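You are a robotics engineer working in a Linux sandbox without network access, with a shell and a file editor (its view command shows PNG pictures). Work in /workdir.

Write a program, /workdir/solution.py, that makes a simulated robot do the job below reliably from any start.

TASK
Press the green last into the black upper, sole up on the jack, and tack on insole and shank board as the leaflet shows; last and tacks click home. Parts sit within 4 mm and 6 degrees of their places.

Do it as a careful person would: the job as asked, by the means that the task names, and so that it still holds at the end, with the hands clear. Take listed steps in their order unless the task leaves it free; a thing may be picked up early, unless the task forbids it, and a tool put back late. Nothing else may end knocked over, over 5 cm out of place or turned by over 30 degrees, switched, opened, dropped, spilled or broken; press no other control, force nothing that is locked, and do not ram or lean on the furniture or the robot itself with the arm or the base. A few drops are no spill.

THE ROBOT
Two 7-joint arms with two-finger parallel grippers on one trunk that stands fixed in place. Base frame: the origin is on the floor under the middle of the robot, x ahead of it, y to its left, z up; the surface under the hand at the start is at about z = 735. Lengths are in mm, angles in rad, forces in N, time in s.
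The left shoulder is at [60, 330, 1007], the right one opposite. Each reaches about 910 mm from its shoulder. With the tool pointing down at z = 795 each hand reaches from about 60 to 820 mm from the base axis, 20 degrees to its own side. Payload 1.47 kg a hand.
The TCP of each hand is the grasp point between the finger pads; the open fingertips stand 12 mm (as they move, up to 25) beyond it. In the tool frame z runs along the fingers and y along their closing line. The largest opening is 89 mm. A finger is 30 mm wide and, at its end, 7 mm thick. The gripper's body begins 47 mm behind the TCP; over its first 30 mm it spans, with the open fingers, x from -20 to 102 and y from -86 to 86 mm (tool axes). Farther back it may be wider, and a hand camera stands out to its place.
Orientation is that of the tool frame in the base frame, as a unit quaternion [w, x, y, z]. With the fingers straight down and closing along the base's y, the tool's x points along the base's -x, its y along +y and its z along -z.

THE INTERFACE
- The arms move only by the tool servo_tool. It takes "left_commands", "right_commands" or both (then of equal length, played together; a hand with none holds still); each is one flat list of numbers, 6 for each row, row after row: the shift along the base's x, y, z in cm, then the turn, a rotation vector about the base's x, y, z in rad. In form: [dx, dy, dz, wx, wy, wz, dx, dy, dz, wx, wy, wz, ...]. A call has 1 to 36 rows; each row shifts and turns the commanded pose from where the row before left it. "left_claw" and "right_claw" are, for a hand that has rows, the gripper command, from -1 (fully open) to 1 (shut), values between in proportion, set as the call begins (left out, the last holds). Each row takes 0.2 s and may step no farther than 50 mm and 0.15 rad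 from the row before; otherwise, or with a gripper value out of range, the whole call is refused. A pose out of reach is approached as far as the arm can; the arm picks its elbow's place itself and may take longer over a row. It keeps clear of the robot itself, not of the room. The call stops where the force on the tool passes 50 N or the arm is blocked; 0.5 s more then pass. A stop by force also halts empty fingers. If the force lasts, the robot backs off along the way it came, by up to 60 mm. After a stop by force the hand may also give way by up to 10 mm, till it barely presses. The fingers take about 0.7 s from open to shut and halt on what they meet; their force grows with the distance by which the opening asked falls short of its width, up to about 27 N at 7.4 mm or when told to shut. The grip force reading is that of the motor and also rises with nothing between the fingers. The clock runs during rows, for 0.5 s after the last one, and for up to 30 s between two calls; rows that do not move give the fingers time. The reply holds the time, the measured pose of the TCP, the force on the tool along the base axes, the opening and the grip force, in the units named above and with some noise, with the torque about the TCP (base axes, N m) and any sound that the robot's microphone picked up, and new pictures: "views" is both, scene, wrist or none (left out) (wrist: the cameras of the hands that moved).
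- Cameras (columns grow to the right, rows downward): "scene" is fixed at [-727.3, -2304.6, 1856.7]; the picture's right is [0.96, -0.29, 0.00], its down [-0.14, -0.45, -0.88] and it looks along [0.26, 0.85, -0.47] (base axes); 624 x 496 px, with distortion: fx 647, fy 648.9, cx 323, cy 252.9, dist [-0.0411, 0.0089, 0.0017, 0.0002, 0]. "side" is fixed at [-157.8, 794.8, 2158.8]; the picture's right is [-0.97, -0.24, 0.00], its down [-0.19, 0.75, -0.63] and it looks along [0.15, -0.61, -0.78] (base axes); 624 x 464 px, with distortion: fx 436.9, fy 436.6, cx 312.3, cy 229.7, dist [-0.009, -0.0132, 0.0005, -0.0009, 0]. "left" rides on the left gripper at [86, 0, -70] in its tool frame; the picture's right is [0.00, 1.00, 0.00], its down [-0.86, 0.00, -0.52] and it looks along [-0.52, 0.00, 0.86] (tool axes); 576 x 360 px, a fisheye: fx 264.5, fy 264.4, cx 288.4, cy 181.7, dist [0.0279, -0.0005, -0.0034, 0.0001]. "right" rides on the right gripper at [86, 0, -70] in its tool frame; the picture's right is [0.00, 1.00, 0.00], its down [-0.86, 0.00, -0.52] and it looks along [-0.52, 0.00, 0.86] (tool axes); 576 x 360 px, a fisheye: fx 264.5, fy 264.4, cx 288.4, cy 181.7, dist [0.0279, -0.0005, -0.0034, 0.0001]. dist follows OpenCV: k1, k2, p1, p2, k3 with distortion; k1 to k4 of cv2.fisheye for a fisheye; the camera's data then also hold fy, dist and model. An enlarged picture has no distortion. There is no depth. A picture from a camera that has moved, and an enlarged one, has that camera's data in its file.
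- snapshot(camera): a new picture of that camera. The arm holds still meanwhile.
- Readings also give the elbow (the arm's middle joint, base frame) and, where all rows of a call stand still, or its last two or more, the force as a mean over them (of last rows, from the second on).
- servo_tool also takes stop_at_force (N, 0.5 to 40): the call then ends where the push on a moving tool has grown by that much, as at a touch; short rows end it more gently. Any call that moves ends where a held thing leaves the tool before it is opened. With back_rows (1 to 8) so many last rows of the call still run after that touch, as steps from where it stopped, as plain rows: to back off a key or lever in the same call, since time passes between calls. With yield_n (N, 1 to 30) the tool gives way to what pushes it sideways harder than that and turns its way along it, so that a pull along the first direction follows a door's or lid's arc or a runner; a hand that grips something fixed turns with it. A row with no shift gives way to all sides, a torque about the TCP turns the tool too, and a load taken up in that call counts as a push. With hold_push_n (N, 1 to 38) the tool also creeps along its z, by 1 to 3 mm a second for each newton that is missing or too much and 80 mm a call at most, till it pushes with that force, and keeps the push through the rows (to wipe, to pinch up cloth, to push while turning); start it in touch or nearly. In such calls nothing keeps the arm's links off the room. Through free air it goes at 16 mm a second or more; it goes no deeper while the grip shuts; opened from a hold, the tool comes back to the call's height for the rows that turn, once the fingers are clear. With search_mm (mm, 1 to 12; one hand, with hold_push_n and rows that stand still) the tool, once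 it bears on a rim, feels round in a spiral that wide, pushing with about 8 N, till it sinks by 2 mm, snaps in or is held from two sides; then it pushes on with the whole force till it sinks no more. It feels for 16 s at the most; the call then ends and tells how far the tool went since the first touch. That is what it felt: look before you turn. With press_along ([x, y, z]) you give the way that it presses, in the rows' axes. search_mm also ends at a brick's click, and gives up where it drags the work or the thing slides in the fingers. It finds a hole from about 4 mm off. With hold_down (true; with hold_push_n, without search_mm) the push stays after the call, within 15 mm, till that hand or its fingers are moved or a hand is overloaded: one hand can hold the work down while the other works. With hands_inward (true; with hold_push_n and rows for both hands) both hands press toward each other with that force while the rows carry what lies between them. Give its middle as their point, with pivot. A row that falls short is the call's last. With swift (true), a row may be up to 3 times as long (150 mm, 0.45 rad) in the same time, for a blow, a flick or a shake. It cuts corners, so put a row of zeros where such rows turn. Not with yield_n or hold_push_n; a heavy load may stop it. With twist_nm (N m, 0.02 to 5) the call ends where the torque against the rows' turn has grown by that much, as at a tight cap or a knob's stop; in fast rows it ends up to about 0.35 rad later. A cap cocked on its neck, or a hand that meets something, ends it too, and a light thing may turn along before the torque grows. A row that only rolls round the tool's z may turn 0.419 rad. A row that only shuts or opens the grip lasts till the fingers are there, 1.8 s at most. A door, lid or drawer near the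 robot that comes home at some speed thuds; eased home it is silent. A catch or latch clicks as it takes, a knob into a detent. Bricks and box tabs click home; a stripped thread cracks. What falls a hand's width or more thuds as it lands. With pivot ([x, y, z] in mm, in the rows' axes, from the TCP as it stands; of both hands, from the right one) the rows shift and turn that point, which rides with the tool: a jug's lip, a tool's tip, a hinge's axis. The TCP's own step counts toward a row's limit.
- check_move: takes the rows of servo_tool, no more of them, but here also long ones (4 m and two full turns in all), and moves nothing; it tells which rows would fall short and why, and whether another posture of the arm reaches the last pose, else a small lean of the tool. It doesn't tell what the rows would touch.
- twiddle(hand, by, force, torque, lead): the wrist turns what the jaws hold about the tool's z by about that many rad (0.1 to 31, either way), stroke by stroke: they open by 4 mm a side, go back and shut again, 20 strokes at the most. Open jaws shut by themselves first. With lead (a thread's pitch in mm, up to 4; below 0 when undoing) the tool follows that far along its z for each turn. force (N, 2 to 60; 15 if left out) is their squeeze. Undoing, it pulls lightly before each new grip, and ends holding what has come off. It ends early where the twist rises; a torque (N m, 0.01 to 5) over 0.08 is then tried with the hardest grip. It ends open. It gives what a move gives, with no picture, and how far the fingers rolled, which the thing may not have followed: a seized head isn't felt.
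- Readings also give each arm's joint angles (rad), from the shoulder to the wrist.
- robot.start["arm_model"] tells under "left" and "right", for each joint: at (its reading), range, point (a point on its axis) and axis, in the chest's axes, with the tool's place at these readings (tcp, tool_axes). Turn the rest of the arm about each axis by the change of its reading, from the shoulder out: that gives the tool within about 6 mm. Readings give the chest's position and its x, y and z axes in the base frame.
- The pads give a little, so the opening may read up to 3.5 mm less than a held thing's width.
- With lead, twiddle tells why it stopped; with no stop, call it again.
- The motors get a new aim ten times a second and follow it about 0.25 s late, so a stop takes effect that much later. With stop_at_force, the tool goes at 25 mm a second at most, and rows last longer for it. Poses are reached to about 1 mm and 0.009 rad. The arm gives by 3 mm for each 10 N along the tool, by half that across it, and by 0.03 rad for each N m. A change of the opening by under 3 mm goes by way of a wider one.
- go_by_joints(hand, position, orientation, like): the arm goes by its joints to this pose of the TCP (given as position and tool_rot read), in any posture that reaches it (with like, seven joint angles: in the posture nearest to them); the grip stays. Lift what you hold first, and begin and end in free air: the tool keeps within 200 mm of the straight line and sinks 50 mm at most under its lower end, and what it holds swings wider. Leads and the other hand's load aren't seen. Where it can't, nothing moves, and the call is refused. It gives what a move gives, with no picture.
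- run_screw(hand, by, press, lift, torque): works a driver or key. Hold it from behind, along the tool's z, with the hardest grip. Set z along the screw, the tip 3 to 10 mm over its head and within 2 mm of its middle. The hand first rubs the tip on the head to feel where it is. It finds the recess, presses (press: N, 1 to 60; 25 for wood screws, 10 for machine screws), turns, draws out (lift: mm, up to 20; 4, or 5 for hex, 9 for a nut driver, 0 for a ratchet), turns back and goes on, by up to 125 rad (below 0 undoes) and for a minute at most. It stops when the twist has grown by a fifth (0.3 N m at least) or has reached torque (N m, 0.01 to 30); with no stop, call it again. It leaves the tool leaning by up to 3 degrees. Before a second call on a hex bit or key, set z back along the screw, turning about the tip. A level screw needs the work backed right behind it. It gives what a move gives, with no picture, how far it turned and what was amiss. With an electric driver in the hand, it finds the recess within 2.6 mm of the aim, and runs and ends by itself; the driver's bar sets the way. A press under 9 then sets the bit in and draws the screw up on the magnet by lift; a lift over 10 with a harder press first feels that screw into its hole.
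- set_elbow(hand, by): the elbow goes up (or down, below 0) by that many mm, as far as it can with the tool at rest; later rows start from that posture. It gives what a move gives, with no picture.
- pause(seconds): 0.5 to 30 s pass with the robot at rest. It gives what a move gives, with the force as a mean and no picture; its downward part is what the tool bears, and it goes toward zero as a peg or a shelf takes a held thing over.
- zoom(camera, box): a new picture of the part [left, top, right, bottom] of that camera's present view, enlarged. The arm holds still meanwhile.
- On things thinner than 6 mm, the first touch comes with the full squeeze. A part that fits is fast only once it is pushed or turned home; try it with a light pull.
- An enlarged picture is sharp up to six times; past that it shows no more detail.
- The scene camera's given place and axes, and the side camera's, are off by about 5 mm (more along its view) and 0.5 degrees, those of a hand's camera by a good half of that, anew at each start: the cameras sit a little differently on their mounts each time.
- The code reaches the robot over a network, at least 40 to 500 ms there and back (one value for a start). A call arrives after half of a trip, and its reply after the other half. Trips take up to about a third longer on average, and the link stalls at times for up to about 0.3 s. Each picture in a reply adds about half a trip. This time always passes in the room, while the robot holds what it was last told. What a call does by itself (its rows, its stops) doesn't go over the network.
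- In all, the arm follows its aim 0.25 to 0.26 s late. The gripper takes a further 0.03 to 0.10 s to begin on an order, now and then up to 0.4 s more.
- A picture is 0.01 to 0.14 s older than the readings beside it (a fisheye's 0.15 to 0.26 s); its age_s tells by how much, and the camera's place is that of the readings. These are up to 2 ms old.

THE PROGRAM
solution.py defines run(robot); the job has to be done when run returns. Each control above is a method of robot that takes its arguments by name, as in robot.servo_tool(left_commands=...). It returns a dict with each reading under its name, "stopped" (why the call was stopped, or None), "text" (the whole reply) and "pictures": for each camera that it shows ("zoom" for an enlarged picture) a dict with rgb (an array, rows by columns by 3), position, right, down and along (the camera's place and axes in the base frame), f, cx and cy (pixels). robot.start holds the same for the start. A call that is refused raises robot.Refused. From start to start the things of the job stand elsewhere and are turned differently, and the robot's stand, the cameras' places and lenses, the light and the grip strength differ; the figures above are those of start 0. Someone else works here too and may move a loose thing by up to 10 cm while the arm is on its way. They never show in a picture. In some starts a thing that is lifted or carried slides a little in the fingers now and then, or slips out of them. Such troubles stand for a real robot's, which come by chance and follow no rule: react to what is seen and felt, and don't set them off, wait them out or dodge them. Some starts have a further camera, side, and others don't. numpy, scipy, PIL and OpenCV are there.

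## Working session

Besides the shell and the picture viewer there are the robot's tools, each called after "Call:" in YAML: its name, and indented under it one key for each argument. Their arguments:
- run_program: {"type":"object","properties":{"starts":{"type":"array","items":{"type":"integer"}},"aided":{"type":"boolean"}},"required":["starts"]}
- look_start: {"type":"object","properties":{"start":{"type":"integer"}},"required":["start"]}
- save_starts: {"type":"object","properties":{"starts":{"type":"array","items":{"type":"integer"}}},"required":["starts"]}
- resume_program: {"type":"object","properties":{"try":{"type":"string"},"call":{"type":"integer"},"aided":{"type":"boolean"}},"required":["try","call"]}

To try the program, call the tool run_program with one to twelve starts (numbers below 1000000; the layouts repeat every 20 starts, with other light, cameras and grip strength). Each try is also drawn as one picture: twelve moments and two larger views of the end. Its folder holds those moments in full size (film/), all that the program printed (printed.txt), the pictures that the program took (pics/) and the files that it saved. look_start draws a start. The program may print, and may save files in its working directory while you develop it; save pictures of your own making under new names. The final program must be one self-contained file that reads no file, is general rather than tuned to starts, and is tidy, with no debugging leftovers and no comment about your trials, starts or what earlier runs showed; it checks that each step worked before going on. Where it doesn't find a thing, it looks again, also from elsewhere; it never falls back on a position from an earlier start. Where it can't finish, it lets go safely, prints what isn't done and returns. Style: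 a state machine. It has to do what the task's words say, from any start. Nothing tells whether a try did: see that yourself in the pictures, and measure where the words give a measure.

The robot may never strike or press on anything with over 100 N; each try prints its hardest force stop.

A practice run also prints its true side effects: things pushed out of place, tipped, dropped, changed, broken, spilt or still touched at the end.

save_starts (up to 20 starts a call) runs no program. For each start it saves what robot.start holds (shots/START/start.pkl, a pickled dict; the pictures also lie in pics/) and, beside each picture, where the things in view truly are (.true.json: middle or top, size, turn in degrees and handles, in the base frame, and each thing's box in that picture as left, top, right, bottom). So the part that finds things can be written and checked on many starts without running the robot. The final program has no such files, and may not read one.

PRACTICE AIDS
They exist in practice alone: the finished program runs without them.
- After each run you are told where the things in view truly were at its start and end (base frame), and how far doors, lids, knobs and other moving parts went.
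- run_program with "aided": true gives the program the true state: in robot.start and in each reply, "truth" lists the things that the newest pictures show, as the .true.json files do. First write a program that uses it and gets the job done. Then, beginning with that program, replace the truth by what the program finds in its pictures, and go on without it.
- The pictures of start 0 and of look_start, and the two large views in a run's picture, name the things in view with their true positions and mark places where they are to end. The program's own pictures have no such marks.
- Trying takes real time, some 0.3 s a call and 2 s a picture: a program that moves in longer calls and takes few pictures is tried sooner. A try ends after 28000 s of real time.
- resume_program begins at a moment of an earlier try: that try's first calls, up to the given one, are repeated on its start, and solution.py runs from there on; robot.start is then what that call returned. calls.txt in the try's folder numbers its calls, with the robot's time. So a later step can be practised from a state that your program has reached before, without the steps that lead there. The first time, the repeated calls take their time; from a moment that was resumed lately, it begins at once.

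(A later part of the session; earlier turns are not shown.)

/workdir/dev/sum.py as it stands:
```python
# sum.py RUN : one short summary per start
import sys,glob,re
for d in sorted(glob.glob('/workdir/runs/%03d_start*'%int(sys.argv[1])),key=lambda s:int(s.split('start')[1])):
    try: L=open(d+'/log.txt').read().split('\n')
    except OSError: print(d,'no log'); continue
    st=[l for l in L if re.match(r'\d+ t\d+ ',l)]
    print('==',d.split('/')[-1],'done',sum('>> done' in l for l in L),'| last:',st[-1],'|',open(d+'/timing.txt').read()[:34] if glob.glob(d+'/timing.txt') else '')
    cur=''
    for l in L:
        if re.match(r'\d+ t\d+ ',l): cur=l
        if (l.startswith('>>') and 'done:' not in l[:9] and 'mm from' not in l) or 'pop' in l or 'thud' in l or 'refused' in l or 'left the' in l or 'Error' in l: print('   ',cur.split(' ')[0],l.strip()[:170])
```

Call:
run_program:
  starts: [0,1,2,3,4,5,6,7,8,9,10,11]
  aided: true

```text
start 0: the program ran to its end; ended at 265 s after 101 calls; force stops 0; side effects: none; picture: runs/025_start0/film.png
truly, at the start (base frame, mm): moulded upper middle [683.0, 230.0, 773.0], turned 2.0 degrees; punched insole middle [619.0, -32.0, 750.0], turned -1.0 degrees; shank board middle [563.0, -120.0, 750.0], turned -1.0 degrees; tack-holed last middle [660.0, 357.0, 777.0], turned 0.0 degrees; insole tack middle [499.0, 73.0, 741.0], turned 143.0 degrees; insole tack middle [505.0, -193.0, 741.0], turned -67.0 degrees; insole tack middle [748.0, -184.0, 741.0], turned 106.0 degrees; steel shank strip middle [560.0, -288.0, 750.0], turned 0.0 degrees; chestnut lift middle [520.0, -375.0, 752.0], turned 0.0 degrees; tack block middle [630.0, -200.0, 746.0], turned -90.0 degrees; insole rest middle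 [618.0, -66.0, 742.0], turned -91.0 degrees; ribbed heel tip middle [598.0, -375.0, 753.0], turned -90.0 degrees; cork filler middle [685.0, -288.0, 751.0], turned 0.0 degrees; soling parts board middle [635.0, -390.0, 742.0], turned -90.0 degrees; tan lift middle [674.0, -375.0, 752.0], turned 0.0 degrees; left-foot leather outsole middle [635.0, -479.0, 751.0], turned 0.0 degrees
truly, at the end (base frame, mm): moulded upper middle [683.0, 230.0, 773.0], turned 2.0 degrees; punched insole middle [619.0, -32.0, 750.0], turned -1.0 degrees; shank board middle [563.0, -120.0, 750.0], turned -1.0 degrees; tack-holed last middle [660.0, 357.0, 777.0], turned 0.0 degrees; insole tack middle [498.0, 72.0, 741.0], turned 93.0 degrees; insole tack middle [505.0, -193.0, 741.0], turned -67.0 degrees; insole tack middle [748.0, -184.0, 741.0], turned 106.0 degrees; chestnut lift middle [520.0, -375.0, 752.0], turned 0.0 degrees; steel shank strip middle [560.0, -288.0, 750.0], turned 0.0 degrees; ribbed heel tip middle [598.0, -375.0, 753.0], turned -90.0 degrees; soling parts board middle [635.0, -390.0, 742.0], turned -90.0 degrees; left-foot leather outsole middle [635.0, -479.0, 751.0], turned 0.0 degrees; tan lift middle [674.0, -375.0, 752.0], turned 0.0 degrees
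[91] MOVE_TACK: there is no bare place for the tack
[92] MOVE_TACK: there is no bare place for the tack
[93] MOVE_TACK: there is no bare place for the tack
[94] MOVE_TACK: there is no bare place for the tack
[94] not done: clearing of the jack, upper, last, insole, shank board, waist tack, heel tack, toe tack

start 1: the program ran to its end; ended at 1245 s after 640 calls; force stops 0; side effects: none; picture: runs/025_start1/film.png
truly, at the start (base frame, mm): moulded upper middle [517.0, 186.0, 773.0], turned -1.0 degrees; punched insole middle [533.0, -76.0, 750.0], turned 0.0 degrees; shank board middle [479.0, -166.0, 750.0], turned 0.0 degrees; tack-holed last middle [523.0, 304.0, 777.0], turned 0.0 degrees; insole tack middle [478.0, -221.0, 741.0], turned 97.0 degrees; insole tack middle [536.0, -217.0, 741.0], turned 73.0 degrees; insole tack middle [664.0, -244.0, 741.0], turned 124.0 degrees; steel shank strip middle [460.0, -338.0, 750.0], turned 0.0 degrees; tack block middle [530.0, -250.0, 746.0], turned -90.0 degrees; insole rest middle [534.0, -110.0, 742.0], turned -90.0 degrees; chestnut lift middle [420.0, -425.0, 752.0], turned 0.0 degrees; cork filler middle [585.0, -338.0, 751.0], turned 0.0 degrees
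truly, at the end (base frame, mm): moulded upper middle [560.0, 55.0, 821.0], turned 0.0 degrees; punched insole middle [561.0, 55.0, 861.0], turned 0.0 degrees; shank board middle [511.0, 56.0, 864.0], turned 0.0 degrees; tack-holed last middle [560.0, 55.0, 817.0], turned 0.0 degrees; insole tack middle [466.0, 55.0, 866.0], turned 153.0 degrees; insole tack middle [640.0, -250.0, 741.0], turned 90.0 degrees; insole tack middle [561.0, 56.0, 866.0], turned 179.0 degrees; chestnut lift middle [420.0, -425.0, 752.0], turned 0.0 degrees; steel shank strip middle [460.0, -338.0, 750.0], turned 0.0 degrees; ribbed heel tip middle [498.0, -425.0, 753.0], turned -90.0 degrees; soling parts board middle [535.0, -440.0, 742.0], turned -90.0 degrees; tan lift middle [574.0, -425.0, 752.0], turned 0.0 degrees; tack block middle [530.0, -250.0, 746.0], turned -90.0 degrees; cork filler middle [585.0, -338.0, 751.0], turned 0.0 degrees; left-foot leather outsole middle [535.0, -530.0, 751.0], turned 0.0 degrees; dark lift middle [652.0, -425.0, 752.0], turned 0.0 degrees
[88] PICK_SHOE: the left hand did not get hold of the upper
[185] PICK_SHOE: the left arm did not get where it should (stopped in row 8 (left hand): the held thing left the tool; the commanded pose is now the measured one)
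[500] PICK_TACK: the tack has been moved
[569] PICK_TACK: the right arm did not get where it should (stopped in row 1 (right hand): the held thing left the tool; the commanded pose is now the measured one)
[624] DRIVE_TACK: the pin or its hole cannot be made out
[624] not done: toe tack

start 2: the program crashed; ended at 718 s after 411 calls; force stops 0; side effects: none; picture: runs/025_start2/film.png
truly, at the start (base frame, mm): moulded upper middle [373.0, 288.0, 773.0], turned 1.0 degrees; punched insole middle [400.0, 20.0, 750.0], turned 0.0 degrees; shank board middle [345.0, -70.0, 750.0], turned 0.0 degrees; tack-holed last middle [454.0, 409.0, 777.0], turned 2.0 degrees; insole tack middle [282.0, -153.0, 741.0], turned 97.0 degrees; insole tack middle [369.0, -120.0, 741.0], turned 126.0 degrees; insole tack middle [530.0, -155.0, 741.0], turned 175.0 degrees; tack block middle [380.0, -150.0, 746.0], turned -90.0 degrees; cork filler middle [435.0, -238.0, 751.0], turned 0.0 degrees; steel shank strip middle [310.0, -238.0, 750.0], turned 0.0 degrees; insole rest middle [400.0, -15.0, 742.0], turned -90.0 degrees; tan lift middle [424.0, -325.0, 752.0], turned 0.0 degrees; dark lift middle [502.0, -325.0, 752.0], turned 0.0 degrees; ribbed heel tip middle [348.0, -325.0, 753.0], turned -90.0 degrees; soling parts board middle [385.0, -340.0, 742.0], turned -90.0 degrees; chestnut lift middle [270.0, -325.0, 752.0], turned 0.0 degrees
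truly, at the end (base frame, mm): moulded upper middle [410.0, 155.0, 820.0], turned 0.0 degrees; punched insole middle [411.0, 156.0, 861.0], turned 0.0 degrees; shank board middle [363.0, 155.0, 864.0], turned 1.0 degrees; tack-holed last middle [410.0, 156.0, 817.0], turned 0.0 degrees; insole tack middle [282.0, -153.0, 741.0], turned 97.0 degrees; insole tack middle [412.0, 156.0, 865.0], turned 173.0 degrees; insole tack middle [488.0, -295.0, 747.0], turned 17.0 degrees; tan lift middle [424.0, -325.0, 752.0], turned 0.0 degrees; ribbed heel tip middle [348.0, -325.0, 753.0], turned -90.0 degrees; soling parts board middle [385.0, -340.0, 742.0], turned -90.0 degrees; cork filler middle [435.0, -238.0, 751.0], turned 0.0 degrees; dark lift middle [502.0, -325.0, 752.0], turned 0.0 degrees; left-foot leather outsole middle [385.0, -430.0, 751.0], turned 0.0 degrees; chestnut lift middle [270.0, -325.0, 752.0], turned 0.0 degrees; steel shank strip middle [310.0, -238.0, 750.0], turned 0.0 degrees; tack block middle [380.0, -151.0, 746.0], turned -89.0 degrees
[294] DRIVE_TACK: the right arm was stopped on its way (stopped (right hand): the held thing left the tool; the commanded pose is now the measured one)
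Traceback (most recent call last):
  File "solution.py", line 1895, in run
    Job(robot).run()
    ~~~~~~~~~~~~~~^^
  File "solution.py", line 2007, in _timed
    try: _run(self)
         ~~~~^^^^^^
  File "solution.py", line 1307, in run
    state = getattr(self, state.name.lower())()
  File "solution.py", line 1983, in g
    try: return f(self)
                ~^^^^^^
  File "solution.py", line 1730, in pick_tack
    choice, middle = self.choose_way(tack, floor), tack @ SPOOL.middle
                     ~~~~~~~~~~~~~~~^^^^^^^^^^^^^
  File "solution.py", line 1712, in choose_way
    room = self.room_for(way.tool, way.opening, floor)
  File "solution.py", line 1696, in room_for
    points, without = tool @ hand_points(int(opening)), ["bench"] + ["plate"] * (floor > BENCH + 9) + ["shoe"] * (floor > BENCH + 99)
                                                                    ~~~~~~~~~~^~~~~~~~~~~~~~~~~~~~~
TypeError: can't multiply sequence by non-int of type 'numpy.bool'

start 3: the program ran to its end; ended at 826 s after 455 calls; force stops 0; side effects: none; picture: runs/025_start3/film.png
truly, at the start (base frame, mm): moulded upper middle [555.0, 139.0, 773.0], turned -1.0 degrees; punched insole middle [508.0, -123.0, 750.0], turned 2.0 degrees; shank board middle [456.0, -215.0, 750.0], turned 2.0 degrees; tack-holed last middle [547.0, 260.0, 777.0], turned -1.0 degrees; insole tack middle [423.0, -282.0, 741.0], turned 35.0 degrees; insole tack middle [613.0, -308.0, 741.0], turned 162.0 degrees; insole tack middle [657.0, -289.0, 741.0], turned 63.0 degrees; steel shank strip middle [460.0, -388.0, 750.0], turned 0.0 degrees; tack block middle [530.0, -300.0, 746.0], turned -90.0 degrees; chestnut lift middle [420.0, -475.0, 752.0], turned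 0.0 degrees; insole rest middle [509.0, -158.0, 742.0], turned -88.0 degrees; cork filler middle [585.0, -388.0, 751.0], turned 0.0 degrees; ribbed heel tip middle [498.0, -475.0, 753.0], turned -90.0 degrees; tan lift middle [574.0, -475.0, 752.0], turned 0.0 degrees; soling parts board middle [535.0, -490.0, 742.0], turned -90.0 degrees
truly, at the end (base frame, mm): moulded upper middle [558.0, 6.0, 820.0], turned 0.0 degrees; punched insole middle [559.0, 6.0, 861.0], turned 1.0 degrees; shank board middle [510.0, 4.0, 864.0], turned 1.0 degrees; tack-holed last middle [558.0, 6.0, 817.0], turned 1.0 degrees; insole tack middle [560.0, 6.0, 866.0], turned 179.0 degrees; insole tack middle [465.0, 4.0, 866.0], turned -169.0 degrees; insole tack middle [635.0, 7.0, 863.0], turned 169.0 degrees; steel shank strip middle [460.0, -388.0, 750.0], turned 0.0 degrees; chestnut lift middle [420.0, -475.0, 752.0], turned 0.0 degrees; ribbed heel tip middle [498.0, -475.0, 753.0], turned -90.0 degrees; tack block middle [530.0, -300.0, 746.0], turned -90.0 degrees; cork filler middle [585.0, -388.0, 751.0], turned 0.0 degrees; soling parts board middle [535.0, -490.0, 742.0], turned -90.0 degrees; tan lift middle [574.0, -475.0, 752.0], turned 0.0 degrees; left-foot leather outsole middle [535.0, -579.0, 751.0], turned 0.0 degrees; insole rest middle [509.0, -158.0, 742.0], turned -88.0 degrees
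[379] DRIVE_TACK: the pin or its hole cannot be made out
[448] waist tack: [-0.8 -0.9  0.3] mm from its place
[448] heel tack: [-1.3 -0.3  1.6] mm from its place
[448] toe tack: [-0.6 -1.4 -0.5] mm from its place

start 4: the program ran to its end; ended at 706 s after 388 calls; force stops 0; side effects: none; picture: runs/025_start4/film.png
truly, at the start (base frame, mm): moulded upper middle [376.0, 196.0, 773.0], turned 1.0 degrees; punched insole middle [412.0, -74.0, 750.0], turned 0.0 degrees; shank board middle [357.0, -164.0, 750.0], turned 0.0 degrees; tack-holed last middle [393.0, 319.0, 777.0], turned -6.0 degrees; insole tack middle [316.0, -264.0, 757.0], turned 90.0 degrees; insole tack middle [299.0, -220.0, 741.0], turned -85.0 degrees; insole tack middle [489.0, -234.0, 741.0], turned -122.0 degrees; cork filler middle [435.0, -338.0, 751.0], turned 0.0 degrees; tan lift middle [424.0, -425.0, 752.0], turned 0.0 degrees; ribbed heel tip middle [348.0, -425.0, 753.0], turned -90.0 degrees; steel shank strip middle [310.0, -338.0, 750.0], turned 0.0 degrees; tack block middle [356.0, -264.0, 746.0], turned -90.0 degrees; dark lift middle [502.0, -425.0, 752.0], turned 0.0 degrees; soling parts board middle [385.0, -440.0, 742.0], turned -90.0 degrees; chestnut lift middle [270.0, -425.0, 752.0], turned 0.0 degrees; left-foot leather outsole middle [385.0, -530.0, 751.0], turned 0.0 degrees
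truly, at the end (base frame, mm): moulded upper middle [408.0, 55.0, 820.0], turned 0.0 degrees; punched insole middle [408.0, 57.0, 861.0], turned 1.0 degrees; shank board middle [359.0, 56.0, 864.0], turned 1.0 degrees; tack-holed last middle [408.0, 55.0, 817.0], turned 1.0 degrees; insole tack middle [316.0, -264.0, 757.0], turned 90.0 degrees; insole tack middle [299.0, -220.0, 741.0], turned -85.0 degrees; insole tack middle [591.0, -272.0, 741.0], turned 91.0 degrees; ribbed heel tip middle [348.0, -425.0, 753.0], turned -90.0 degrees; steel shank strip middle [310.0, -338.0, 750.0], turned 0.0 degrees; tan lift middle [424.0, -425.0, 752.0], turned 0.0 degrees; cork filler middle [435.0, -338.0, 751.0], turned 0.0 degrees; chestnut lift middle [270.0, -425.0, 752.0], turned 0.0 degrees; soling parts board middle [385.0, -440.0, 742.0], turned -90.0 degrees; tack block middle [356.0, -264.0, 746.0], turned -90.0 degrees; dark lift middle [502.0, -425.0, 752.0], turned 0.0 degrees; left-foot leather outsole middle [385.0, -530.0, 751.0], turned 0.0 degrees
[322] DRIVE_TACK: the pin stopped 8 mm short
[374] DRIVE_TACK: the pin stopped 8 mm short
[383] not done: waist tack, heel tack, toe tack

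start 5: the program ran to its end; ended at 712 s after 326 calls; force stops 0; side effects: none; picture: runs/025_start5/film.png
truly, at the start (base frame, mm): moulded upper middle [498.0, 289.0, 773.0], turned 4.0 degrees; punched insole middle [500.0, 20.0, 750.0], turned 0.0 degrees; shank board middle [445.0, -70.0, 750.0], turned 0.0 degrees; tack-holed last middle [451.0, 416.0, 777.0], turned -2.0 degrees; insole tack middle [331.0, 73.0, 741.0], turned -45.0 degrees; insole tack middle [460.0, -149.0, 757.0], turned 92.0 degrees; insole tack middle [557.0, 91.0, 745.0], turned -40.0 degrees; tack block middle [460.0, -149.0, 746.0], turned -88.0 degrees; steel shank strip middle [410.0, -238.0, 750.0], turned 0.0 degrees; insole rest middle [500.0, -15.0, 742.0], turned -90.0 degrees; cork filler middle [535.0, -238.0, 751.0], turned 0.0 degrees; chestnut lift middle [370.0, -325.0, 752.0], turned 0.0 degrees; ribbed heel tip middle [448.0, -325.0, 753.0], turned -90.0 degrees; tan lift middle [524.0, -325.0, 752.0], turned 0.0 degrees; lasting leaflet middle [797.0, 163.0, 868.0], turned -96.0 degrees; soling parts board middle [485.0, -340.0, 742.0], turned -90.0 degrees
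truly, at the end (base frame, mm): moulded upper middle [510.0, 156.0, 821.0], turned 0.0 degrees; punched insole middle [511.0, 156.0, 861.0], turned 0.0 degrees; shank board middle [461.0, 156.0, 864.0], turned 1.0 degrees; tack-holed last middle [510.0, 156.0, 817.0], turned 0.0 degrees; insole tack middle [331.0, 73.0, 741.0], turned -45.0 degrees; insole tack middle [460.0, -149.0, 757.0], turned 92.0 degrees; insole tack middle [663.0, -127.0, 741.0], turned 41.0 degrees; insole rest middle [500.0, -15.0, 742.0], turned -90.0 degrees; lasting leaflet middle [797.0, 163.0, 868.0], turned -96.0 degrees; tack block middle [460.0, -149.0, 746.0], turned -88.0 degrees
[108] PICK_SHOE: the fingers met something on their way to the upper
[324] FIND_TACK: the left arm has no way to [ 360.  379. 1060.]
[324] FIND_TACK: the left arm has no way to [ 360.  379. 1060.]
[324] FIND_TACK: the left arm has no way to [ 360.  379. 1060.]
[324] FIND_TACK: the left arm has no way to [ 360.  379. 1060.]
[324] not done: waist tack, heel tack, toe tack
[324] GIVE_UP: the left arm has no way to [ 360.  379. 1060.]

start 6: the program crashed; ended at 684 s after 354 calls; force stops 0; side effects: none; picture: runs/025_start6/film.png
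truly, at the start (base frame, mm): moulded upper middle [403.0, 249.0, 773.0], turned 2.0 degrees; punched insole middle [400.0, -30.0, 750.0], turned 0.0 degrees; shank board middle [345.0, -120.0, 750.0], turned 0.0 degrees; tack-holed last middle [458.0, 370.0, 777.0], turned -2.0 degrees; insole tack middle [257.0, -195.0, 741.0], turned -49.0 degrees; insole tack middle [380.0, -200.0, 757.0], turned 90.0 degrees; insole tack middle [426.0, 47.0, 747.0], turned 10.0 degrees; insole rest middle [400.0, -65.0, 742.0], turned -90.0 degrees; tack block middle [380.0, -200.0, 746.0], turned -90.0 degrees; cork filler middle [435.0, -288.0, 751.0], turned 0.0 degrees; steel shank strip middle [310.0, -288.0, 750.0], turned 0.0 degrees; ribbed heel tip middle [348.0, -375.0, 753.0], turned -90.0 degrees; tan lift middle [424.0, -375.0, 752.0], turned 0.0 degrees; chestnut lift middle [270.0, -375.0, 752.0], turned 0.0 degrees; lasting leaflet middle [720.0, 25.0, 868.0], turned -92.0 degrees; dark lift middle [502.0, -375.0, 752.0], turned 0.0 degrees
truly, at the end (base frame, mm): moulded upper middle [410.0, 106.0, 820.0], turned 1.0 degrees; punched insole middle [410.0, 105.0, 861.0], turned 1.0 degrees; shank board middle [361.0, 105.0, 864.0], turned 1.0 degrees; tack-holed last middle [410.0, 106.0, 817.0], turned 1.0 degrees; insole tack middle [257.0, -195.0, 741.0], turned -49.0 degrees; insole tack middle [380.0, -200.0, 757.0], turned 90.0 degrees; insole tack middle [411.0, 106.0, 866.0], turned -171.0 degrees; steel shank strip middle [310.0, -288.0, 750.0], turned 0.0 degrees; cork filler middle [435.0, -288.0, 751.0], turned 0.0 degrees; ribbed heel tip middle [348.0, -375.0, 753.0], turned -90.0 degrees; tack block middle [380.0, -200.0, 746.0], turned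 -90.0 degrees; tan lift middle [424.0, -375.0, 752.0], turned 0.0 degrees; soling parts board middle [385.0, -390.0, 742.0], turned -90.0 degrees; chestnut lift middle [270.0, -375.0, 752.0], turned 0.0 degrees; dark lift middle [502.0, -375.0, 752.0], turned 0.0 degrees; left-foot leather outsole middle [385.0, -480.0, 751.0], turned 0.0 degrees
Traceback (most recent call last):
  File "solution.py", line 1895, in run
    Job(robot).run()
    ~~~~~~~~~~~~~~^^
  File "solution.py", line 2007, in _timed
    try: _run(self)
         ~~~~^^^^^^
  File "solution.py", line 1307, in run
    state = getattr(self, state.name.lower())()
  File "solution.py", line 1983, in g
    try: return f(self)
                ~^^^^^^
  File "solution.py", line 1730, in pick_tack
    choice, middle = self.choose_way(tack, floor), tack @ SPOOL.middle
                     ~~~~~~~~~~~~~~~^^^^^^^^^^^^^
  File "solution.py", line 1712, in choose_way
    room = self.room_for(way.tool, way.opening, floor)
  File "solution.py", line 1696, in room_for
    points, without = tool @ hand_points(int(opening)), ["bench"] + ["plate"] * (floor > BENCH + 9) + ["shoe"] * (floor > BENCH + 99)
                                                                    ~~~~~~~~~~^~~~~~~~~~~~~~~~~~~~~
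TypeError: can't multiply sequence by non-int of type 'numpy.bool'

start 7: the program ran to its end; ended at 375 s after 178 calls; force stops 0; side effects: none; picture: runs/025_start7/film.png
truly, at the start (base frame, mm): moulded upper middle [477.0, 331.0, 773.0], turned 2.0 degrees; punched insole middle [488.0, 71.0, 750.0], turned 0.0 degrees; shank board middle [433.0, -18.0, 750.0], turned 0.0 degrees; tack-holed last middle [423.0, 459.0, 777.0], turned 3.0 degrees; insole tack middle [335.0, -92.0, 741.0], turned -134.0 degrees; insole tack middle [425.0, -130.0, 741.0], turned -76.0 degrees; insole tack middle [607.0, -112.0, 741.0], turned -146.0 degrees; cork filler middle [485.0, -188.0, 751.0], turned 0.0 degrees; tack block middle [430.0, -100.0, 746.0], turned -90.0 degrees; steel shank strip middle [360.0, -188.0, 750.0], turned 0.0 degrees; ribbed heel tip middle [398.0, -275.0, 753.0], turned -90.0 degrees; tan lift middle [474.0, -275.0, 752.0], turned 0.0 degrees; insole rest middle [488.0, 37.0, 742.0], turned -90.0 degrees; soling parts board middle [435.0, -290.0, 742.0], turned -90.0 degrees; dark lift middle [552.0, -275.0, 752.0], turned 0.0 degrees; chestnut lift middle [320.0, -275.0, 752.0], turned 0.0 degrees
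truly, at the end (base frame, mm): moulded upper middle [461.0, 207.0, 820.0], turned 1.0 degrees; punched insole middle [488.0, 71.0, 750.0], turned 0.0 degrees; shank board middle [433.0, -18.0, 750.0], turned 0.0 degrees; tack-holed last middle [459.0, 464.0, 777.0], turned 4.0 degrees; insole tack middle [335.0, -92.0, 741.0], turned -134.0 degrees; insole tack middle [425.0, -130.0, 741.0], turned -76.0 degrees; insole tack middle [607.0, -112.0, 741.0], turned -146.0 degrees; left-foot leather outsole middle [435.0, -380.0, 751.0], turned 0.0 degrees; ribbed heel tip middle [398.0, -275.0, 753.0], turned -90.0 degrees; chestnut lift middle [320.0, -275.0, 752.0], turned 0.0 degrees; soling parts board middle [435.0, -290.0, 742.0], turned -90.0 degrees; tan lift middle [474.0, -275.0, 752.0], turned 0.0 degrees; steel shank strip middle [360.0, -188.0, 750.0], turned 0.0 degrees; dark lift middle [552.0, -275.0, 752.0], turned 0.0 degrees; cork filler middle [485.0, -188.0, 751.0], turned 0.0 degrees; sole clamp bar middle [298.0, -595.0, 745.0], turned -90.0 degrees
[141] TURN_SHOE: the last cannot be made out in the left hand
[151] TURN_SHOE: the last cannot be made out in the left hand
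[161] TURN_SHOE: the last cannot be made out in the left hand
[171] TURN_SHOE: the last cannot be made out in the left hand
[171] not done: last, insole, shank board, waist tack, heel tack, toe tack

start 8: the program crashed; ended at 658 s after 365 calls; force stops 0; side effects: none; picture: runs/025_start8/film.png
truly, at the start (base frame, mm): moulded upper middle [355.0, 344.0, 773.0], turned 1.0 degrees; punched insole middle [417.0, 56.0, 750.0], turned 1.0 degrees; shank board middle [364.0, -35.0, 750.0], turned 1.0 degrees; tack-holed last middle [389.0, 461.0, 777.0], turned -2.0 degrees; insole tack middle [245.0, -25.0, 741.0], turned 165.0 degrees; insole tack middle [407.0, -104.0, 757.0], turned 92.0 degrees; insole tack middle [594.0, -104.0, 741.0], turned -119.0 degrees; tack block middle [407.0, -104.0, 746.0], turned -88.0 degrees; insole rest middle [417.0, 22.0, 742.0], turned -89.0 degrees; cork filler middle [435.0, -188.0, 751.0], turned 0.0 degrees; steel shank strip middle [310.0, -188.0, 750.0], turned 0.0 degrees; lasting leaflet middle [676.0, 151.0, 868.0], turned -87.0 degrees; ribbed heel tip middle [348.0, -275.0, 753.0], turned -90.0 degrees; tan lift middle [424.0, -275.0, 752.0], turned 0.0 degrees; chestnut lift middle [270.0, -275.0, 752.0], turned 0.0 degrees; dark lift middle [502.0, -275.0, 752.0], turned 0.0 degrees
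truly, at the end (base frame, mm): moulded upper middle [410.0, 206.0, 821.0], turned 0.0 degrees; punched insole middle [412.0, 206.0, 861.0], turned 1.0 degrees; shank board middle [362.0, 205.0, 864.0], turned 1.0 degrees; tack-holed last middle [410.0, 206.0, 817.0], turned 1.0 degrees; insole tack middle [245.0, -25.0, 741.0], turned 165.0 degrees; insole tack middle [407.0, -104.0, 757.0], turned 92.0 degrees; insole tack middle [411.0, 206.0, 866.0], turned -179.0 degrees; steel shank strip middle [310.0, -188.0, 750.0], turned 0.0 degrees; tack block middle [407.0, -104.0, 746.0], turned -88.0 degrees; cork filler middle [435.0, -188.0, 751.0], turned 0.0 degrees; ribbed heel tip middle [348.0, -275.0, 753.0], turned -90.0 degrees; chestnut lift middle [270.0, -275.0, 752.0], turned 0.0 degrees; insole rest middle [417.0, 22.0, 742.0], turned -89.0 degrees; tan lift middle [424.0, -275.0, 752.0], turned 0.0 degrees; soling parts board middle [385.0, -290.0, 742.0], turned -90.0 degrees; dark lift middle [502.0, -275.0, 752.0], turned 0.0 degrees
[136] PICK_SHOE: the last has been moved
Traceback (most recent call last):
  File "solution.py", line 1895, in run
    Job(robot).run()
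    ~~~~~~~~~~~~~~^^
  File "solution.py", line 2007, in _timed
    try: _run(self)
         ~~~~^^^^^^
  File "solution.py", line 1307, in run
    state = getattr(self, state.name.lower())()
  File "solution.py", line 1983, in g
    try: return f(self)
                ~^^^^^^
  File "solution.py", line 1730, in pick_tack
    choice, middle = self.choose_way(tack, floor), tack @ SPOOL.middle
                     ~~~~~~~~~~~~~~~^^^^^^^^^^^^^
  File "solution.py", line 1712, in choose_way
    room = self.room_for(way.tool, way.opening, floor)
  File "solution.py", line 1696, in room_for
    points, without = tool @ hand_points(int(opening)), ["bench"] + ["plate"] * (floor > BENCH + 9) + ["shoe"] * (floor > BENCH + 99)
                                                                    ~~~~~~~~~~^~~~~~~~~~~~~~~~~~~~~
TypeError: can't multiply sequence by non-int of type 'numpy.bool'

start 9: the program crashed; ended at 556 s after 340 calls; force stops 0; side effects: none; picture: runs/025_start9/film.png
truly, at the start (base frame, mm): moulded upper middle [419.0, 286.0, 773.0], turned 5.0 degrees; punched insole middle [444.0, 27.0, 750.0], turned 1.0 degrees; shank board middle [390.0, -63.0, 750.0], turned 1.0 degrees; tack-holed last middle [439.0, 411.0, 777.0], turned -2.0 degrees; insole tack middle [341.0, -136.0, 741.0], turned 151.0 degrees; insole tack middle [412.0, -158.0, 757.0], turned 86.0 degrees; insole tack middle [612.0, -143.0, 741.0], turned -141.0 degrees; tack block middle [412.0, -158.0, 746.0], turned -94.0 degrees; cork filler middle [485.0, -238.0, 751.0], turned 0.0 degrees; steel shank strip middle [360.0, -238.0, 750.0], turned 0.0 degrees; insole rest middle [445.0, -7.0, 742.0], turned -89.0 degrees; tan lift middle [474.0, -325.0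, 752.0], turned 0.0 degrees; ribbed heel tip middle [398.0, -325.0, 753.0], turned -90.0 degrees; dark lift middle [552.0, -325.0, 752.0], turned 0.0 degrees; soling parts board middle [435.0, -340.0, 742.0], turned -90.0 degrees; chestnut lift middle [320.0, -325.0, 752.0], turned 0.0 degrees
truly, at the end (base frame, mm): moulded upper middle [460.0, 155.0, 820.0], turned 0.0 degrees; punched insole middle [461.0, 155.0, 861.0], turned 0.0 degrees; shank board middle [411.0, 155.0, 864.0], turned 0.0 degrees; tack-holed last middle [460.0, 155.0, 817.0], turned 0.0 degrees; insole tack middle [341.0, -136.0, 741.0], turned 151.0 degrees; insole tack middle [412.0, -158.0, 757.0], turned 86.0 degrees; insole tack middle [461.0, 155.0, 866.0], turned -180.0 degrees; steel shank strip middle [360.0, -238.0, 750.0], turned 0.0 degrees; tack block middle [412.0, -158.0, 746.0], turned -94.0 degrees; ribbed heel tip middle [398.0, -325.0, 753.0], turned -90.0 degrees; cork filler middle [485.0, -238.0, 751.0], turned 0.0 degrees; chestnut lift middle [320.0, -325.0, 752.0], turned 0.0 degrees; soling parts board middle [435.0, -340.0, 742.0], turned -90.0 degrees; tan lift middle [474.0, -325.0, 752.0], turned 0.0 degrees; dark lift middle [552.0, -325.0, 752.0], turned 0.0 degrees; left-foot leather outsole middle [435.0, -430.0, 751.0], turned 0.0 degrees
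Traceback (most recent call last):
  File "solution.py", line 1895, in run
    Job(robot).run()
    ~~~~~~~~~~~~~~^^
  File "solution.py", line 2007, in _timed
    try: _run(self)
         ~~~~^^^^^^
  File "solution.py", line 1307, in run
    state = getattr(self, state.name.lower())()
  File "solution.py", line 1983, in g
    try: return f(self)
                ~^^^^^^
  File "solution.py", line 1730, in pick_tack
    choice, middle = self.choose_way(tack, floor), tack @ SPOOL.middle
                     ~~~~~~~~~~~~~~~^^^^^^^^^^^^^
  File "solution.py", line 1712, in choose_way
    room = self.room_for(way.tool, way.opening, floor)
  File "solution.py", line 1696, in room_for
    points, without = tool @ hand_points(int(opening)), ["bench"] + ["plate"] * (floor > BENCH + 9) + ["shoe"] * (floor > BENCH + 99)
                                                                    ~~~~~~~~~~^~~~~~~~~~~~~~~~~~~~~
TypeError: can't multiply sequence by non-int of type 'numpy.bool'

start 10: the program ran to its end; ended at 245 s after 99 calls; force stops 0; side effects: none; picture: runs/025_start10/film.png
truly, at the start (base frame, mm): moulded upper middle [408.0, 244.0, 773.0], turned -2.0 degrees; punched insole middle [450.0, -30.0, 750.0], turned 0.0 degrees; shank board middle [395.0, -120.0, 750.0], turned 0.0 degrees; tack-holed last middle [455.0, 375.0, 777.0], turned -2.0 degrees; insole tack middle [296.0, 135.0, 741.0], turned -169.0 degrees; insole tack middle [317.0, -192.0, 741.0], turned -42.0 degrees; insole tack middle [634.0, -109.0, 741.0], turned 73.0 degrees; tack block middle [430.0, -200.0, 746.0], turned -90.0 degrees; insole rest middle [450.0, -65.0, 742.0], turned -90.0 degrees; steel shank strip middle [360.0, -288.0, 750.0], turned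 0.0 degrees; cork filler middle [485.0, -288.0, 751.0], turned 0.0 degrees; ribbed heel tip middle [398.0, -375.0, 753.0], turned -90.0 degrees; lasting leaflet middle [762.0, 174.0, 868.0], turned -95.0 degrees; chestnut lift middle [320.0, -375.0, 752.0], turned 0.0 degrees; tan lift middle [474.0, -375.0, 752.0], turned 0.0 degrees; soling parts board middle [435.0, -390.0, 742.0], turned -90.0 degrees
truly, at the end (base frame, mm): moulded upper middle [408.0, 244.0, 773.0], turned -2.0 degrees; punched insole middle [450.0, -30.0, 750.0], turned 0.0 degrees; shank board middle [395.0, -120.0, 750.0], turned 0.0 degrees; tack-holed last middle [455.0, 375.0, 777.0], turned -2.0 degrees; insole tack middle [300.0, 136.0, 741.0], turned -169.0 degrees; insole tack middle [317.0, -192.0, 741.0], turned -42.0 degrees; insole tack middle [634.0, -109.0, 741.0], turned 73.0 degrees; ribbed heel tip middle [398.0, -375.0, 753.0], turned -90.0 degrees; chestnut lift middle [320.0, -375.0, 752.0], turned 0.0 degrees; steel shank strip middle [360.0, -288.0, 750.0], turned 0.0 degrees; tan lift middle [474.0, -375.0, 752.0], turned 0.0 degrees; soling parts board middle [435.0, -390.0, 742.0], turned -90.0 degrees; left-foot leather outsole middle [435.0, -480.0, 751.0], turned 0.0 degrees; cork filler middle [485.0, -288.0, 751.0], turned 0.0 degrees; dark lift middle [552.0, -375.0, 752.0], turned 0.0 degrees; tack block middle [430.0, -200.0, 746.0], turned -90.0 degrees
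[89] MOVE_TACK: there is no bare place for the tack
[90] MOVE_TACK: there is no bare place for the tack
[91] MOVE_TACK: there is no bare place for the tack
[92] MOVE_TACK: there is no bare place for the tack
[92] not done: clearing of the jack, upper, last, insole, shank board, waist tack, heel tack, toe tack

start 11: the program ran to its end; ended at 1128 s after 568 calls; force stops 0; side effects: none; picture: runs/025_start11/film.png
truly, at the start (base frame, mm): moulded upper middle [543.0, 143.0, 773.0], turned -2.0 degrees; punched insole middle [540.0, -125.0, 750.0], turned -2.0 degrees; shank board middle [482.0, -213.0, 750.0], turned -2.0 degrees; tack-holed last middle [531.0, 267.0, 777.0], turned -4.0 degrees; insole tack middle [433.0, -294.0, 741.0], turned 95.0 degrees; insole tack middle [625.0, -276.0, 741.0], turned -166.0 degrees; insole tack middle [654.0, -283.0, 741.0], turned 52.0 degrees; steel shank strip middle [460.0, -388.0, 750.0], turned 0.0 degrees; tack block middle [530.0, -300.0, 746.0], turned -90.0 degrees; chestnut lift middle [420.0, -475.0, 752.0], turned 0.0 degrees; cork filler middle [585.0, -388.0, 751.0], turned 0.0 degrees; ribbed heel tip middle [498.0, -475.0, 753.0], turned -90.0 degrees; insole rest middle [539.0, -160.0, 742.0], turned -92.0 degrees; tan lift middle [574.0, -475.0, 752.0], turned 0.0 degrees; soling parts board middle [535.0, -490.0, 742.0], turned -90.0 degrees; dark lift middle [652.0, -475.0, 752.0], turned 0.0 degrees
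truly, at the end (base frame, mm): moulded upper middle [560.0, 5.0, 821.0], turned 0.0 degrees; punched insole middle [562.0, 5.0, 861.0], turned -1.0 degrees; shank board middle [512.0, 5.0, 864.0], turned 0.0 degrees; tack-holed last middle [560.0, 5.0, 817.0], turned 0.0 degrees; insole tack middle [561.0, 5.0, 866.0], turned 171.0 degrees; insole tack middle [856.0, -363.0, 741.0], turned -82.0 degrees; insole tack middle [466.0, 5.0, 866.0], turned 171.0 degrees; steel shank strip middle [460.0, -388.0, 750.0], turned 0.0 degrees; chestnut lift middle [420.0, -475.0, 752.0], turned 0.0 degrees; ribbed heel tip middle [498.0, -475.0, 753.0], turned -90.0 degrees; tack block middle [530.0, -300.0, 746.0], turned -90.0 degrees; cork filler middle [585.0, -388.0, 751.0], turned 0.0 degrees; soling parts board middle [535.0, -490.0, 742.0], turned -90.0 degrees; tan lift middle [574.0, -475.0, 752.0], turned 0.0 degrees; left-foot leather outsole middle [535.0, -579.0, 751.0], turned 0.0 degrees; insole rest middle [539.0, -160.0, 742.0], turned -92.0 degrees
[306] MOVE_TACK: the right arm did not get where it should (stopped in row 1 (right hand): the held thing left the tool; the commanded pose is now the measured one)
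[420] DRIVE_TACK: the right arm was stopped on its way (stopped (right hand): the held thing left the tool; the commanded pose is now the measured one)
[503] FIND_TACK: no loose tack is in sight
[524] FIND_TACK: no loose tack is in sight
[545] FIND_TACK: no loose tack is in sight
[566] FIND_TACK: no loose tack is in sight
[566] not done: toe tack
```

```bash
cd /workdir; python dev/sum.py 25 | cut -c1-150; grep -h -A6 "PRESS_LAST" runs/025_start*/log.txt | grep -e touch -e heard | cut -c1-80 | head -30
```

```text
== 025_start0 done 0 | last: 94 t232 GIVE_UP clearing of the jack | start 21:58:49 wall 524 cpu 100 {'
    91 >> MOVE_TACK: there is no bare place for the tack
    92 >> MOVE_TACK: there is no bare place for the tack
    93 >> MOVE_TACK: there is no bare place for the tack
    94 >> MOVE_TACK: there is no bare place for the tack
    94 >> not done: clearing of the jack, upper, last, insole, shank board, waist tack, heel tack, toe tack
== 025_start1 done 7 | last: 624 t1212 GIVE_UP toe tack | start 21:58:20 wall 1801 cpu 248 {
    48 [60] go_by_joints was refused: it found no way there; nothing moved [0.41, 0.25, 0.46, 2.32, -2.44, 0.49, 1.94] [1.06, 0.92, 0.09, 1.07, -0.79,
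    48 [61] go_by_joints was refused: it found no way there; nothing moved [0.74, 0.58, 0.27, 1.7, -1.62, 0.96, 1.58] [1.06, 0.92, 0.09, 1.07, -0.79, 
    48 [62] go_by_joints was refused: it found no way there; nothing moved [0.91, 0.75, 0.16, 1.39, -1.2, 1.18, 1.39] [1.06, 0.92, 0.09, 1.07, -0.79, 
    48 [62] go_by_joints was refused: it found no way there; nothing moved [0.91, 0.75, 0.16, 1.39, -1.2, 1.18, 1.39] [1.06, 0.92, 0.09, 1.07, -0.79, 
    48 [63] go_by_joints was refused: it found no way there; nothing moved [0.99, 0.83, 0.11, 1.23, -0.99, 1.3, 1.29] [1.06, 0.92, 0.09, 1.07, -0.79, 
    48 [64] go_by_joints was refused: it found no way there; nothing moved [1.0, 0.87, 0.14, 1.15, -0.92, 1.38, 1.26] [1.06, 0.92, 0.09, 1.07, -0.79, 
    74 >> PICK_SHOE: the left hand did not get hold of the upper
    170 [185] stopped in row 8 (left hand): the held thing left the tool; the commanded pose is now the measured one
    170 >> PICK_SHOE: the left arm did not get where it should (stopped in row 8 (left hand): the held thing left the tool; the commanded pose is now 
    456 [456] go_by_joints was refused: it found no way there; nothing moved [0.14, -0.22, 0.08, 2.54, 0.02, 0.83, 0.19] [0.16, 0.35, 0.15, 2.26, 1.83
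    493 >> PICK_TACK: the tack has been moved
    558 [569] stopped in row 1 (right hand): the held thing left the tool; the commanded pose is now the measured one
    558 >> PICK_TACK: the right arm did not get where it should (stopped in row 1 (right hand): the held thing left the tool; the commanded pose is no
    610 >> DRIVE_TACK: the pin or its hole cannot be made out
    624 >> not done: toe tack
== 025_start2 done 6 | last: 410 t717 PICK_TACK heel tack | start 21:59:19 wall 1115 cpu 129 {
    280 [293]  heard: thud
    293 [294] stopped (right hand): the held thing left the tool; the commanded pose is now the measured one
    293 >> DRIVE_TACK: the right arm was stopped on its way (stopped (right hand): the held thing left the tool; the commanded pose is now the measure
    361 [361] go_by_joints was refused: it found no way there; nothing moved [0.23, 0.4, 0.02, 1.77, -0.01, 0.97, 0.9] [0.39, 0.32, 0.23, 2.27, 2.08, 
    361 [382] touch [412. 138. 884.] heard: snap, pop
    410 TypeError: can't multiply sequence by non-int of type 'numpy.bool'
== 025_start3 done 8 | last: 438 t801 INSPECT  | start 21:58:47 wall 1233 cpu 127 {
    48 [60] go_by_joints was refused: it found no way there; nothing moved [0.54, 0.3, 0.45, 2.26, -2.26, 0.55, 1.82] [0.98, 0.77, 0.17, 1.25, -0.69, 
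    48 [61] go_by_joints was refused: it found no way there; nothing moved [0.76, 0.54, 0.31, 1.75, -1.47, 0.88, 1.27] [0.98, 0.77, 0.17, 1.25, -0.69,
    48 [62] go_by_joints was refused: it found no way there; nothing moved [0.88, 0.65, 0.23, 1.5, -1.07, 1.03, 1.0] [0.98, 0.77, 0.17, 1.25, -0.69, 1
    164 [169]  heard: pop
    291 [291] go_by_joints was refused: it found no way there; nothing moved [0.03, -0.2, 0.06, 2.52, 0.01, 0.82, 1.04] [0.01, 0.41, 0.16, 1.98, 1.65,
    370 [370] go_by_joints was refused: it found no way there; nothing moved [0.07, 0.56, -0.02, 1.52, 0.02, 1.06, 0.52] [-0.03, 0.61, 0.22, 1.67, 1.5
    370 >> DRIVE_TACK: the pin or its hole cannot be made out
    381 [381] go_by_joints was refused: it found no way there; nothing moved [-0.06, 0.73, 0.25, 1.66, 1.55, 1.36, -2.39] [-0.04, 0.77, -0.1, 0.95, 0.
    411 [411] go_by_joints was refused: it found no way there; nothing moved [-0.03, 0.98, -0.13, 0.81, 0.12, 1.36, 1.48] [-0.08, 0.16, 0.26, 1.94, 1.
== 025_start4 done 5 | last: 383 t704 GIVE_UP waist tack | start 21:58:21 wall 1094 cpu 105 {
    26 [35] go_by_joints was refused: it found no way there; nothing moved [0.28, -0.48, 0.6, 2.83, -0.48, 0.54, 2.61] [0.09, -0.75, 0.91, 3.04, 2.23,
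    26 [36] go_by_joints was refused: it found no way there; nothing moved [0.17, -0.62, 0.77, 2.93, 0.88, 0.45, 0.2] [0.09, -0.75, 0.91, 3.04, 2.23, 
    26 [36] go_by_joints was refused: it found no way there; nothing moved [0.17, -0.62, 0.77, 2.93, 0.88, 0.45, 0.2] [0.13, -0.69, 0.84, 2.98, 1.55, 
    302 >> DRIVE_TACK: the pin stopped 8 mm short
    351 [351] go_by_joints was refused: it found no way there; nothing moved [0.12, 0.26, 0.04, 1.97, -0.01, 0.91, 0.12] [0.22, 0.02, 0.16, 2.47, 1.87
    351 >> DRIVE_TACK: the pin stopped 8 mm short
    383 >> not done: waist tack, heel tack, toe tack
== 025_start5 done 5 | last: 324 t711 GIVE_UP waist tack | start 21:58:20 wall 1079 cpu 136 {
    94 >> PICK_SHOE: the fingers met something on their way to the upper
    109 [136] go_by_joints was refused: it found no way there; nothing moved [-0.34, 0.06, -0.27, 2.26, 1.08, 1.03, -1.11] [-0.53, -0.79, 0.79, 2.94, 
    109 [137] go_by_joints was refused: it found no way there; nothing moved [-0.42, -0.37, 0.24, 2.6, 1.75, 0.67, -1.53] [-0.53, -0.79, 0.79, 2.94, 2
    324 >> FIND_TACK: the left arm has no way to [ 360.  379. 1060.]
    324 >> FIND_TACK: the left arm has no way to [ 360.  379. 1060.]
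    324 >> FIND_TACK: the left arm has no way to [ 360.  379. 1060.]
    324 >> FIND_TACK: the left arm has no way to [ 360.  379. 1060.]
    324 >> not done: waist tack, heel tack, toe tack
    324 >> GIVE_UP: the left arm has no way to [ 360.  379. 1060.]
== 025_start6 done 6 | last: 353 t684 PICK_TACK heel tack | start 21:59:18 wall 1051 cpu 114 {
    324 [324] go_by_joints was refused: it found no way there; nothing moved [0.22, 0.26, 0.02, 1.97, -0.01, 0.91, 1.03] [0.3, 0.1, 0.2, 2.38, 1.97, 1
    353 TypeError: can't multiply sequence by non-int of type 'numpy.bool'
== 025_start7 done 2 | last: 171 t353 GIVE_UP last | start 21:58:47 wall 637 cpu 83 {'g
    133 >> TURN_SHOE: the last cannot be made out in the left hand
    143 >> TURN_SHOE: the last cannot be made out in the left hand
    153 >> TURN_SHOE: the last cannot be made out in the left hand
    163 >> TURN_SHOE: the last cannot be made out in the left hand
    171 >> not done: last, insole, shank board, waist tack, heel tack, toe tack
== 025_start8 done 6 | last: 362 t657 PICK_TACK heel tack | start 21:58:19 wall 1031 cpu 119 {
    72 [78] go_by_joints was refused: it found no way there; nothing moved [-0.56, -0.45, -0.52, 2.7, 0.65, 1.18, -1.17] [0.1, -1.51, 0.5, 3.03, 0.08,
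    72 [79] go_by_joints was refused: it found no way there; nothing moved [-0.23, -0.98, -0.01, 2.86, 0.36, 1.29, 0.75] [0.1, -1.51, 0.5, 3.03, 0.08,
    72 [80] go_by_joints was refused: it found no way there; nothing moved [-0.08, -1.25, 0.26, 2.95, 0.23, 1.34, 1.7] [0.1, -1.51, 0.5, 3.03, 0.08, 1
    123 >> PICK_SHOE: the last has been moved
    230 [246] touch [358.2 208.4 881.5] heard: pop
    362 TypeError: can't multiply sequence by non-int of type 'numpy.bool'
== 025_start9 done 6 | last: 340 t556 PICK_TACK heel tack | start 21:59:19 wall 941 cpu 101 {'
    340 TypeError: can't multiply sequence by non-int of type 'numpy.bool'
== 025_start10 done 0 | last: 92 t212 GIVE_UP clearing of the jack | start 21:58:45 wall 529 cpu 107 {'
    89 >> MOVE_TACK: there is no bare place for the tack
    90 >> MOVE_TACK: there is no bare place for the tack
    91 >> MOVE_TACK: there is no bare place for the tack
    92 >> MOVE_TACK: there is no bare place for the tack
    92 >> not done: clearing of the jack, upper, last, insole, shank board, waist tack, heel tack, toe tack
== 025_start11 done 7 | last: 566 t1128 GIVE_UP toe tack | start 21:59:16 wall 1550 cpu 162 {
    304 [306] stopped in row 1 (right hand): the held thing left the tool; the commanded pose is now the measured one
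    304 >> MOVE_TACK: the right arm did not get where it should (stopped in row 1 (right hand): the held thing left the tool; the commanded pose is no
    347 [347] go_by_joints was refused: it found no way there; nothing moved [0.1, -0.35, 0.03, 2.66, 0.02, 0.83, 0.08] [0.02, 0.52, 0.15, 1.96, 1.63,
    419 [420] stopped (right hand): the held thing left the tool; the commanded pose is now the measured one heard: thud
    419 >> DRIVE_TACK: the right arm was stopped on its way (stopped (right hand): the held thing left the tool; the commanded pose is now the measure
    463 [463] go_by_joints was refused: it found no way there; nothing moved [0.09, 0.55, -0.04, 1.55, 0.02, 1.04, 0.74] [0.08, 0.15, 0.12, 2.32, 1.71
    481 >> FIND_TACK: no loose tack is in sight
    504 >> FIND_TACK: no loose tack is in sight
    525 >> FIND_TACK: no loose tack is in sight
    546 >> FIND_TACK: no loose tack is in sight
    566 >> not done: toe tack
   [254] touch [516.1  55.3 883.1] heard: snap
   [168] touch [516.3   6.5 882.9] heard: snap
   [169] touch [366.3 156.  883. ] heard: snap
   [168] touch [517.9   5.9 882.8] heard: snap
   [169]  heard: pop
   [171] touch [491.3   5.8 884.2] heard: snap
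   [164] touch [366.6  55.4 882.8] heard: snap
   [227] touch [466.1 156.9 883.1] heard: snap
   [192] touch [367.9 105.4 883. ] heard: snap
   [203] touch [366.4 207.4 883.2] heard: snap
   [168] touch [416.3 156.5 883.1] heard: snap
```

```bash
cd /workdir; grep -n "heard" runs/025_start*/log.txt | sed 's/runs.025_//; s/log.txt//' | cut -c1-150; sed -n '/PRESS_LAST/,/CHECK_SHEET/p' runs/025_start8/log.txt | cut -c1-140; sed -n '/361 t/,/PICK_TACK/p' runs/025_start2/log.txt | cut -c1-140
```

```text
start1/:67:   [254] touch [516.1  55.3 883.1] heard: snap
start1/:107:   [400] touch [561.   35.3 883.3] heard: snap
start1/:129:   [472] touch [466.8  36.8 884.2] heard: snap
start11/:43:   [168] touch [516.3   6.5 882.9] heard: snap
start11/:96:   [369] touch [562.2 -12.2 885. ] heard: snap
start11/:111:   [420] stopped (right hand): the held thing left the tool; the commanded pose is now the measured one heard: thud
start11/:126:   [478] touch [465.7 -12.1 885. ] heard: snap
start2/:43:   [169] touch [366.3 156.  883. ] heard: snap
start2/:77:   [293]  heard: thud
start2/:103:   [382] touch [412. 138. 884.] heard: snap, pop
start3/:46:   [168] touch [517.9   5.9 882.8] heard: snap
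start3/:47:   [169]  heard: pop
start3/:48:   [171] touch [491.3   5.8 884.2] heard: snap
start3/:87:   [307] touch [560.7 -13.3 883.7] heard: snap
start3/:99:   [346] touch [465.3 -15.6 884.3] heard: snap
start3/:127:   [434]  heard: snap
start4/:46:   [164] touch [366.6  55.4 882.8] heard: snap
start5/:59:   [227] touch [466.1 156.9 883.1] heard: snap
start6/:50:   [192] touch [367.9 105.4 883. ] heard: snap
start6/:91:   [339]  heard: snap
start8/:52:   [203] touch [366.4 207.4 883.2] heard: snap
start8/:63:   [246] touch [358.2 208.4 881.5] heard: pop
start8/:77:   [301] touch [360.1 206.  886.7] heard: snap
start8/:92:   [349] touch [411.  187.  882.6] heard: snap
start9/:43:   [168] touch [416.3 156.5 883.1] heard: snap
start9/:86:   [326]  heard: snap
199 t415 PRESS_LAST last
   [203] touch [366.4 207.4 883.2] heard: snap
   [212] fit_holes n6 [411.3 206.3 859.7] r[0.  0.4 0.9] miss [0.2 0.1 0.2 0.1 0.1 0.5]
>> done: last
   truth tack-holed last [410.0, 206.0, 817.0] 1.0 0
212 t437 PICK_SHEET insole
   [218] fit_holes n6 [416.7  56.6 751.6] r[ 0.  -0.   1.3] miss [0.2 0.1 0.4 0.1 0.3 0.1]
   [228] take right [363.2  57.1 769.3] gap 53.9 asked 47.8
   truth punched insole [417.0, 56.0, 750.0] 1.0 0
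230 t473 LAY_SHEET insole
   [237] fit_holes n5 [410.9 202.2 878. ] r[ 0.2  0.4 -2.3] miss [0.  0.2 0.  0.2 0.4]
   [245] fit_holes n5 [411.3 206.6 868.3] r[-0.3  0.4  0.7] miss [0.1 0.2 0.  0.  0.4]
   [246] touch [358.2 208.4 881.5] heard: pop
250 t494 CHECK_SHEET insole
361 t645 DRIVE_TACK waist tack
   [361] go_by_joints was refused: it found no way there; nothing moved [0.23, 0.4, 0.02, 1.77, -0.01, 0.97, 0.9] [0.39, 0.32, 0.23, 2.27, 2
   [369] fit_held_tack tip [410.3 154.7 872.4] in tool [-33.9  -0.6  18.5] askew 0.3
   [369] triangulate [411.8 155.8 865.4]
   [375] fit_held_tack tip [411.9 154.8 872. ] in tool [-33.7  -0.6  18.3] askew 0.5
   [375] triangulate [411.8 155.8 865.5]
   [381] fit_held_tack tip [411.6 155.8 870.9] in tool [-33.6  -0.5  18.2] askew 0.5
   [381] triangulate [411.6 155.8 865.5]
   [382] touch [412. 138. 884.] heard: snap, pop
   [383] touch [412.2 138.2 884.1]
   [384] touch [412.2 138.  884. ]
391 t684 PRESS_TACK waist tack
   [395] touch [411.6 156.3 906.2]
   [396] touch [412.2 155.2 906.2]
>> done: waist tack
401 t705 FIND_TACK heel tack
   [410] fit_tack head [ 485.3 -287.1  746.7] az -71 el 0
410 t717 PICK_TACK heel tack
```

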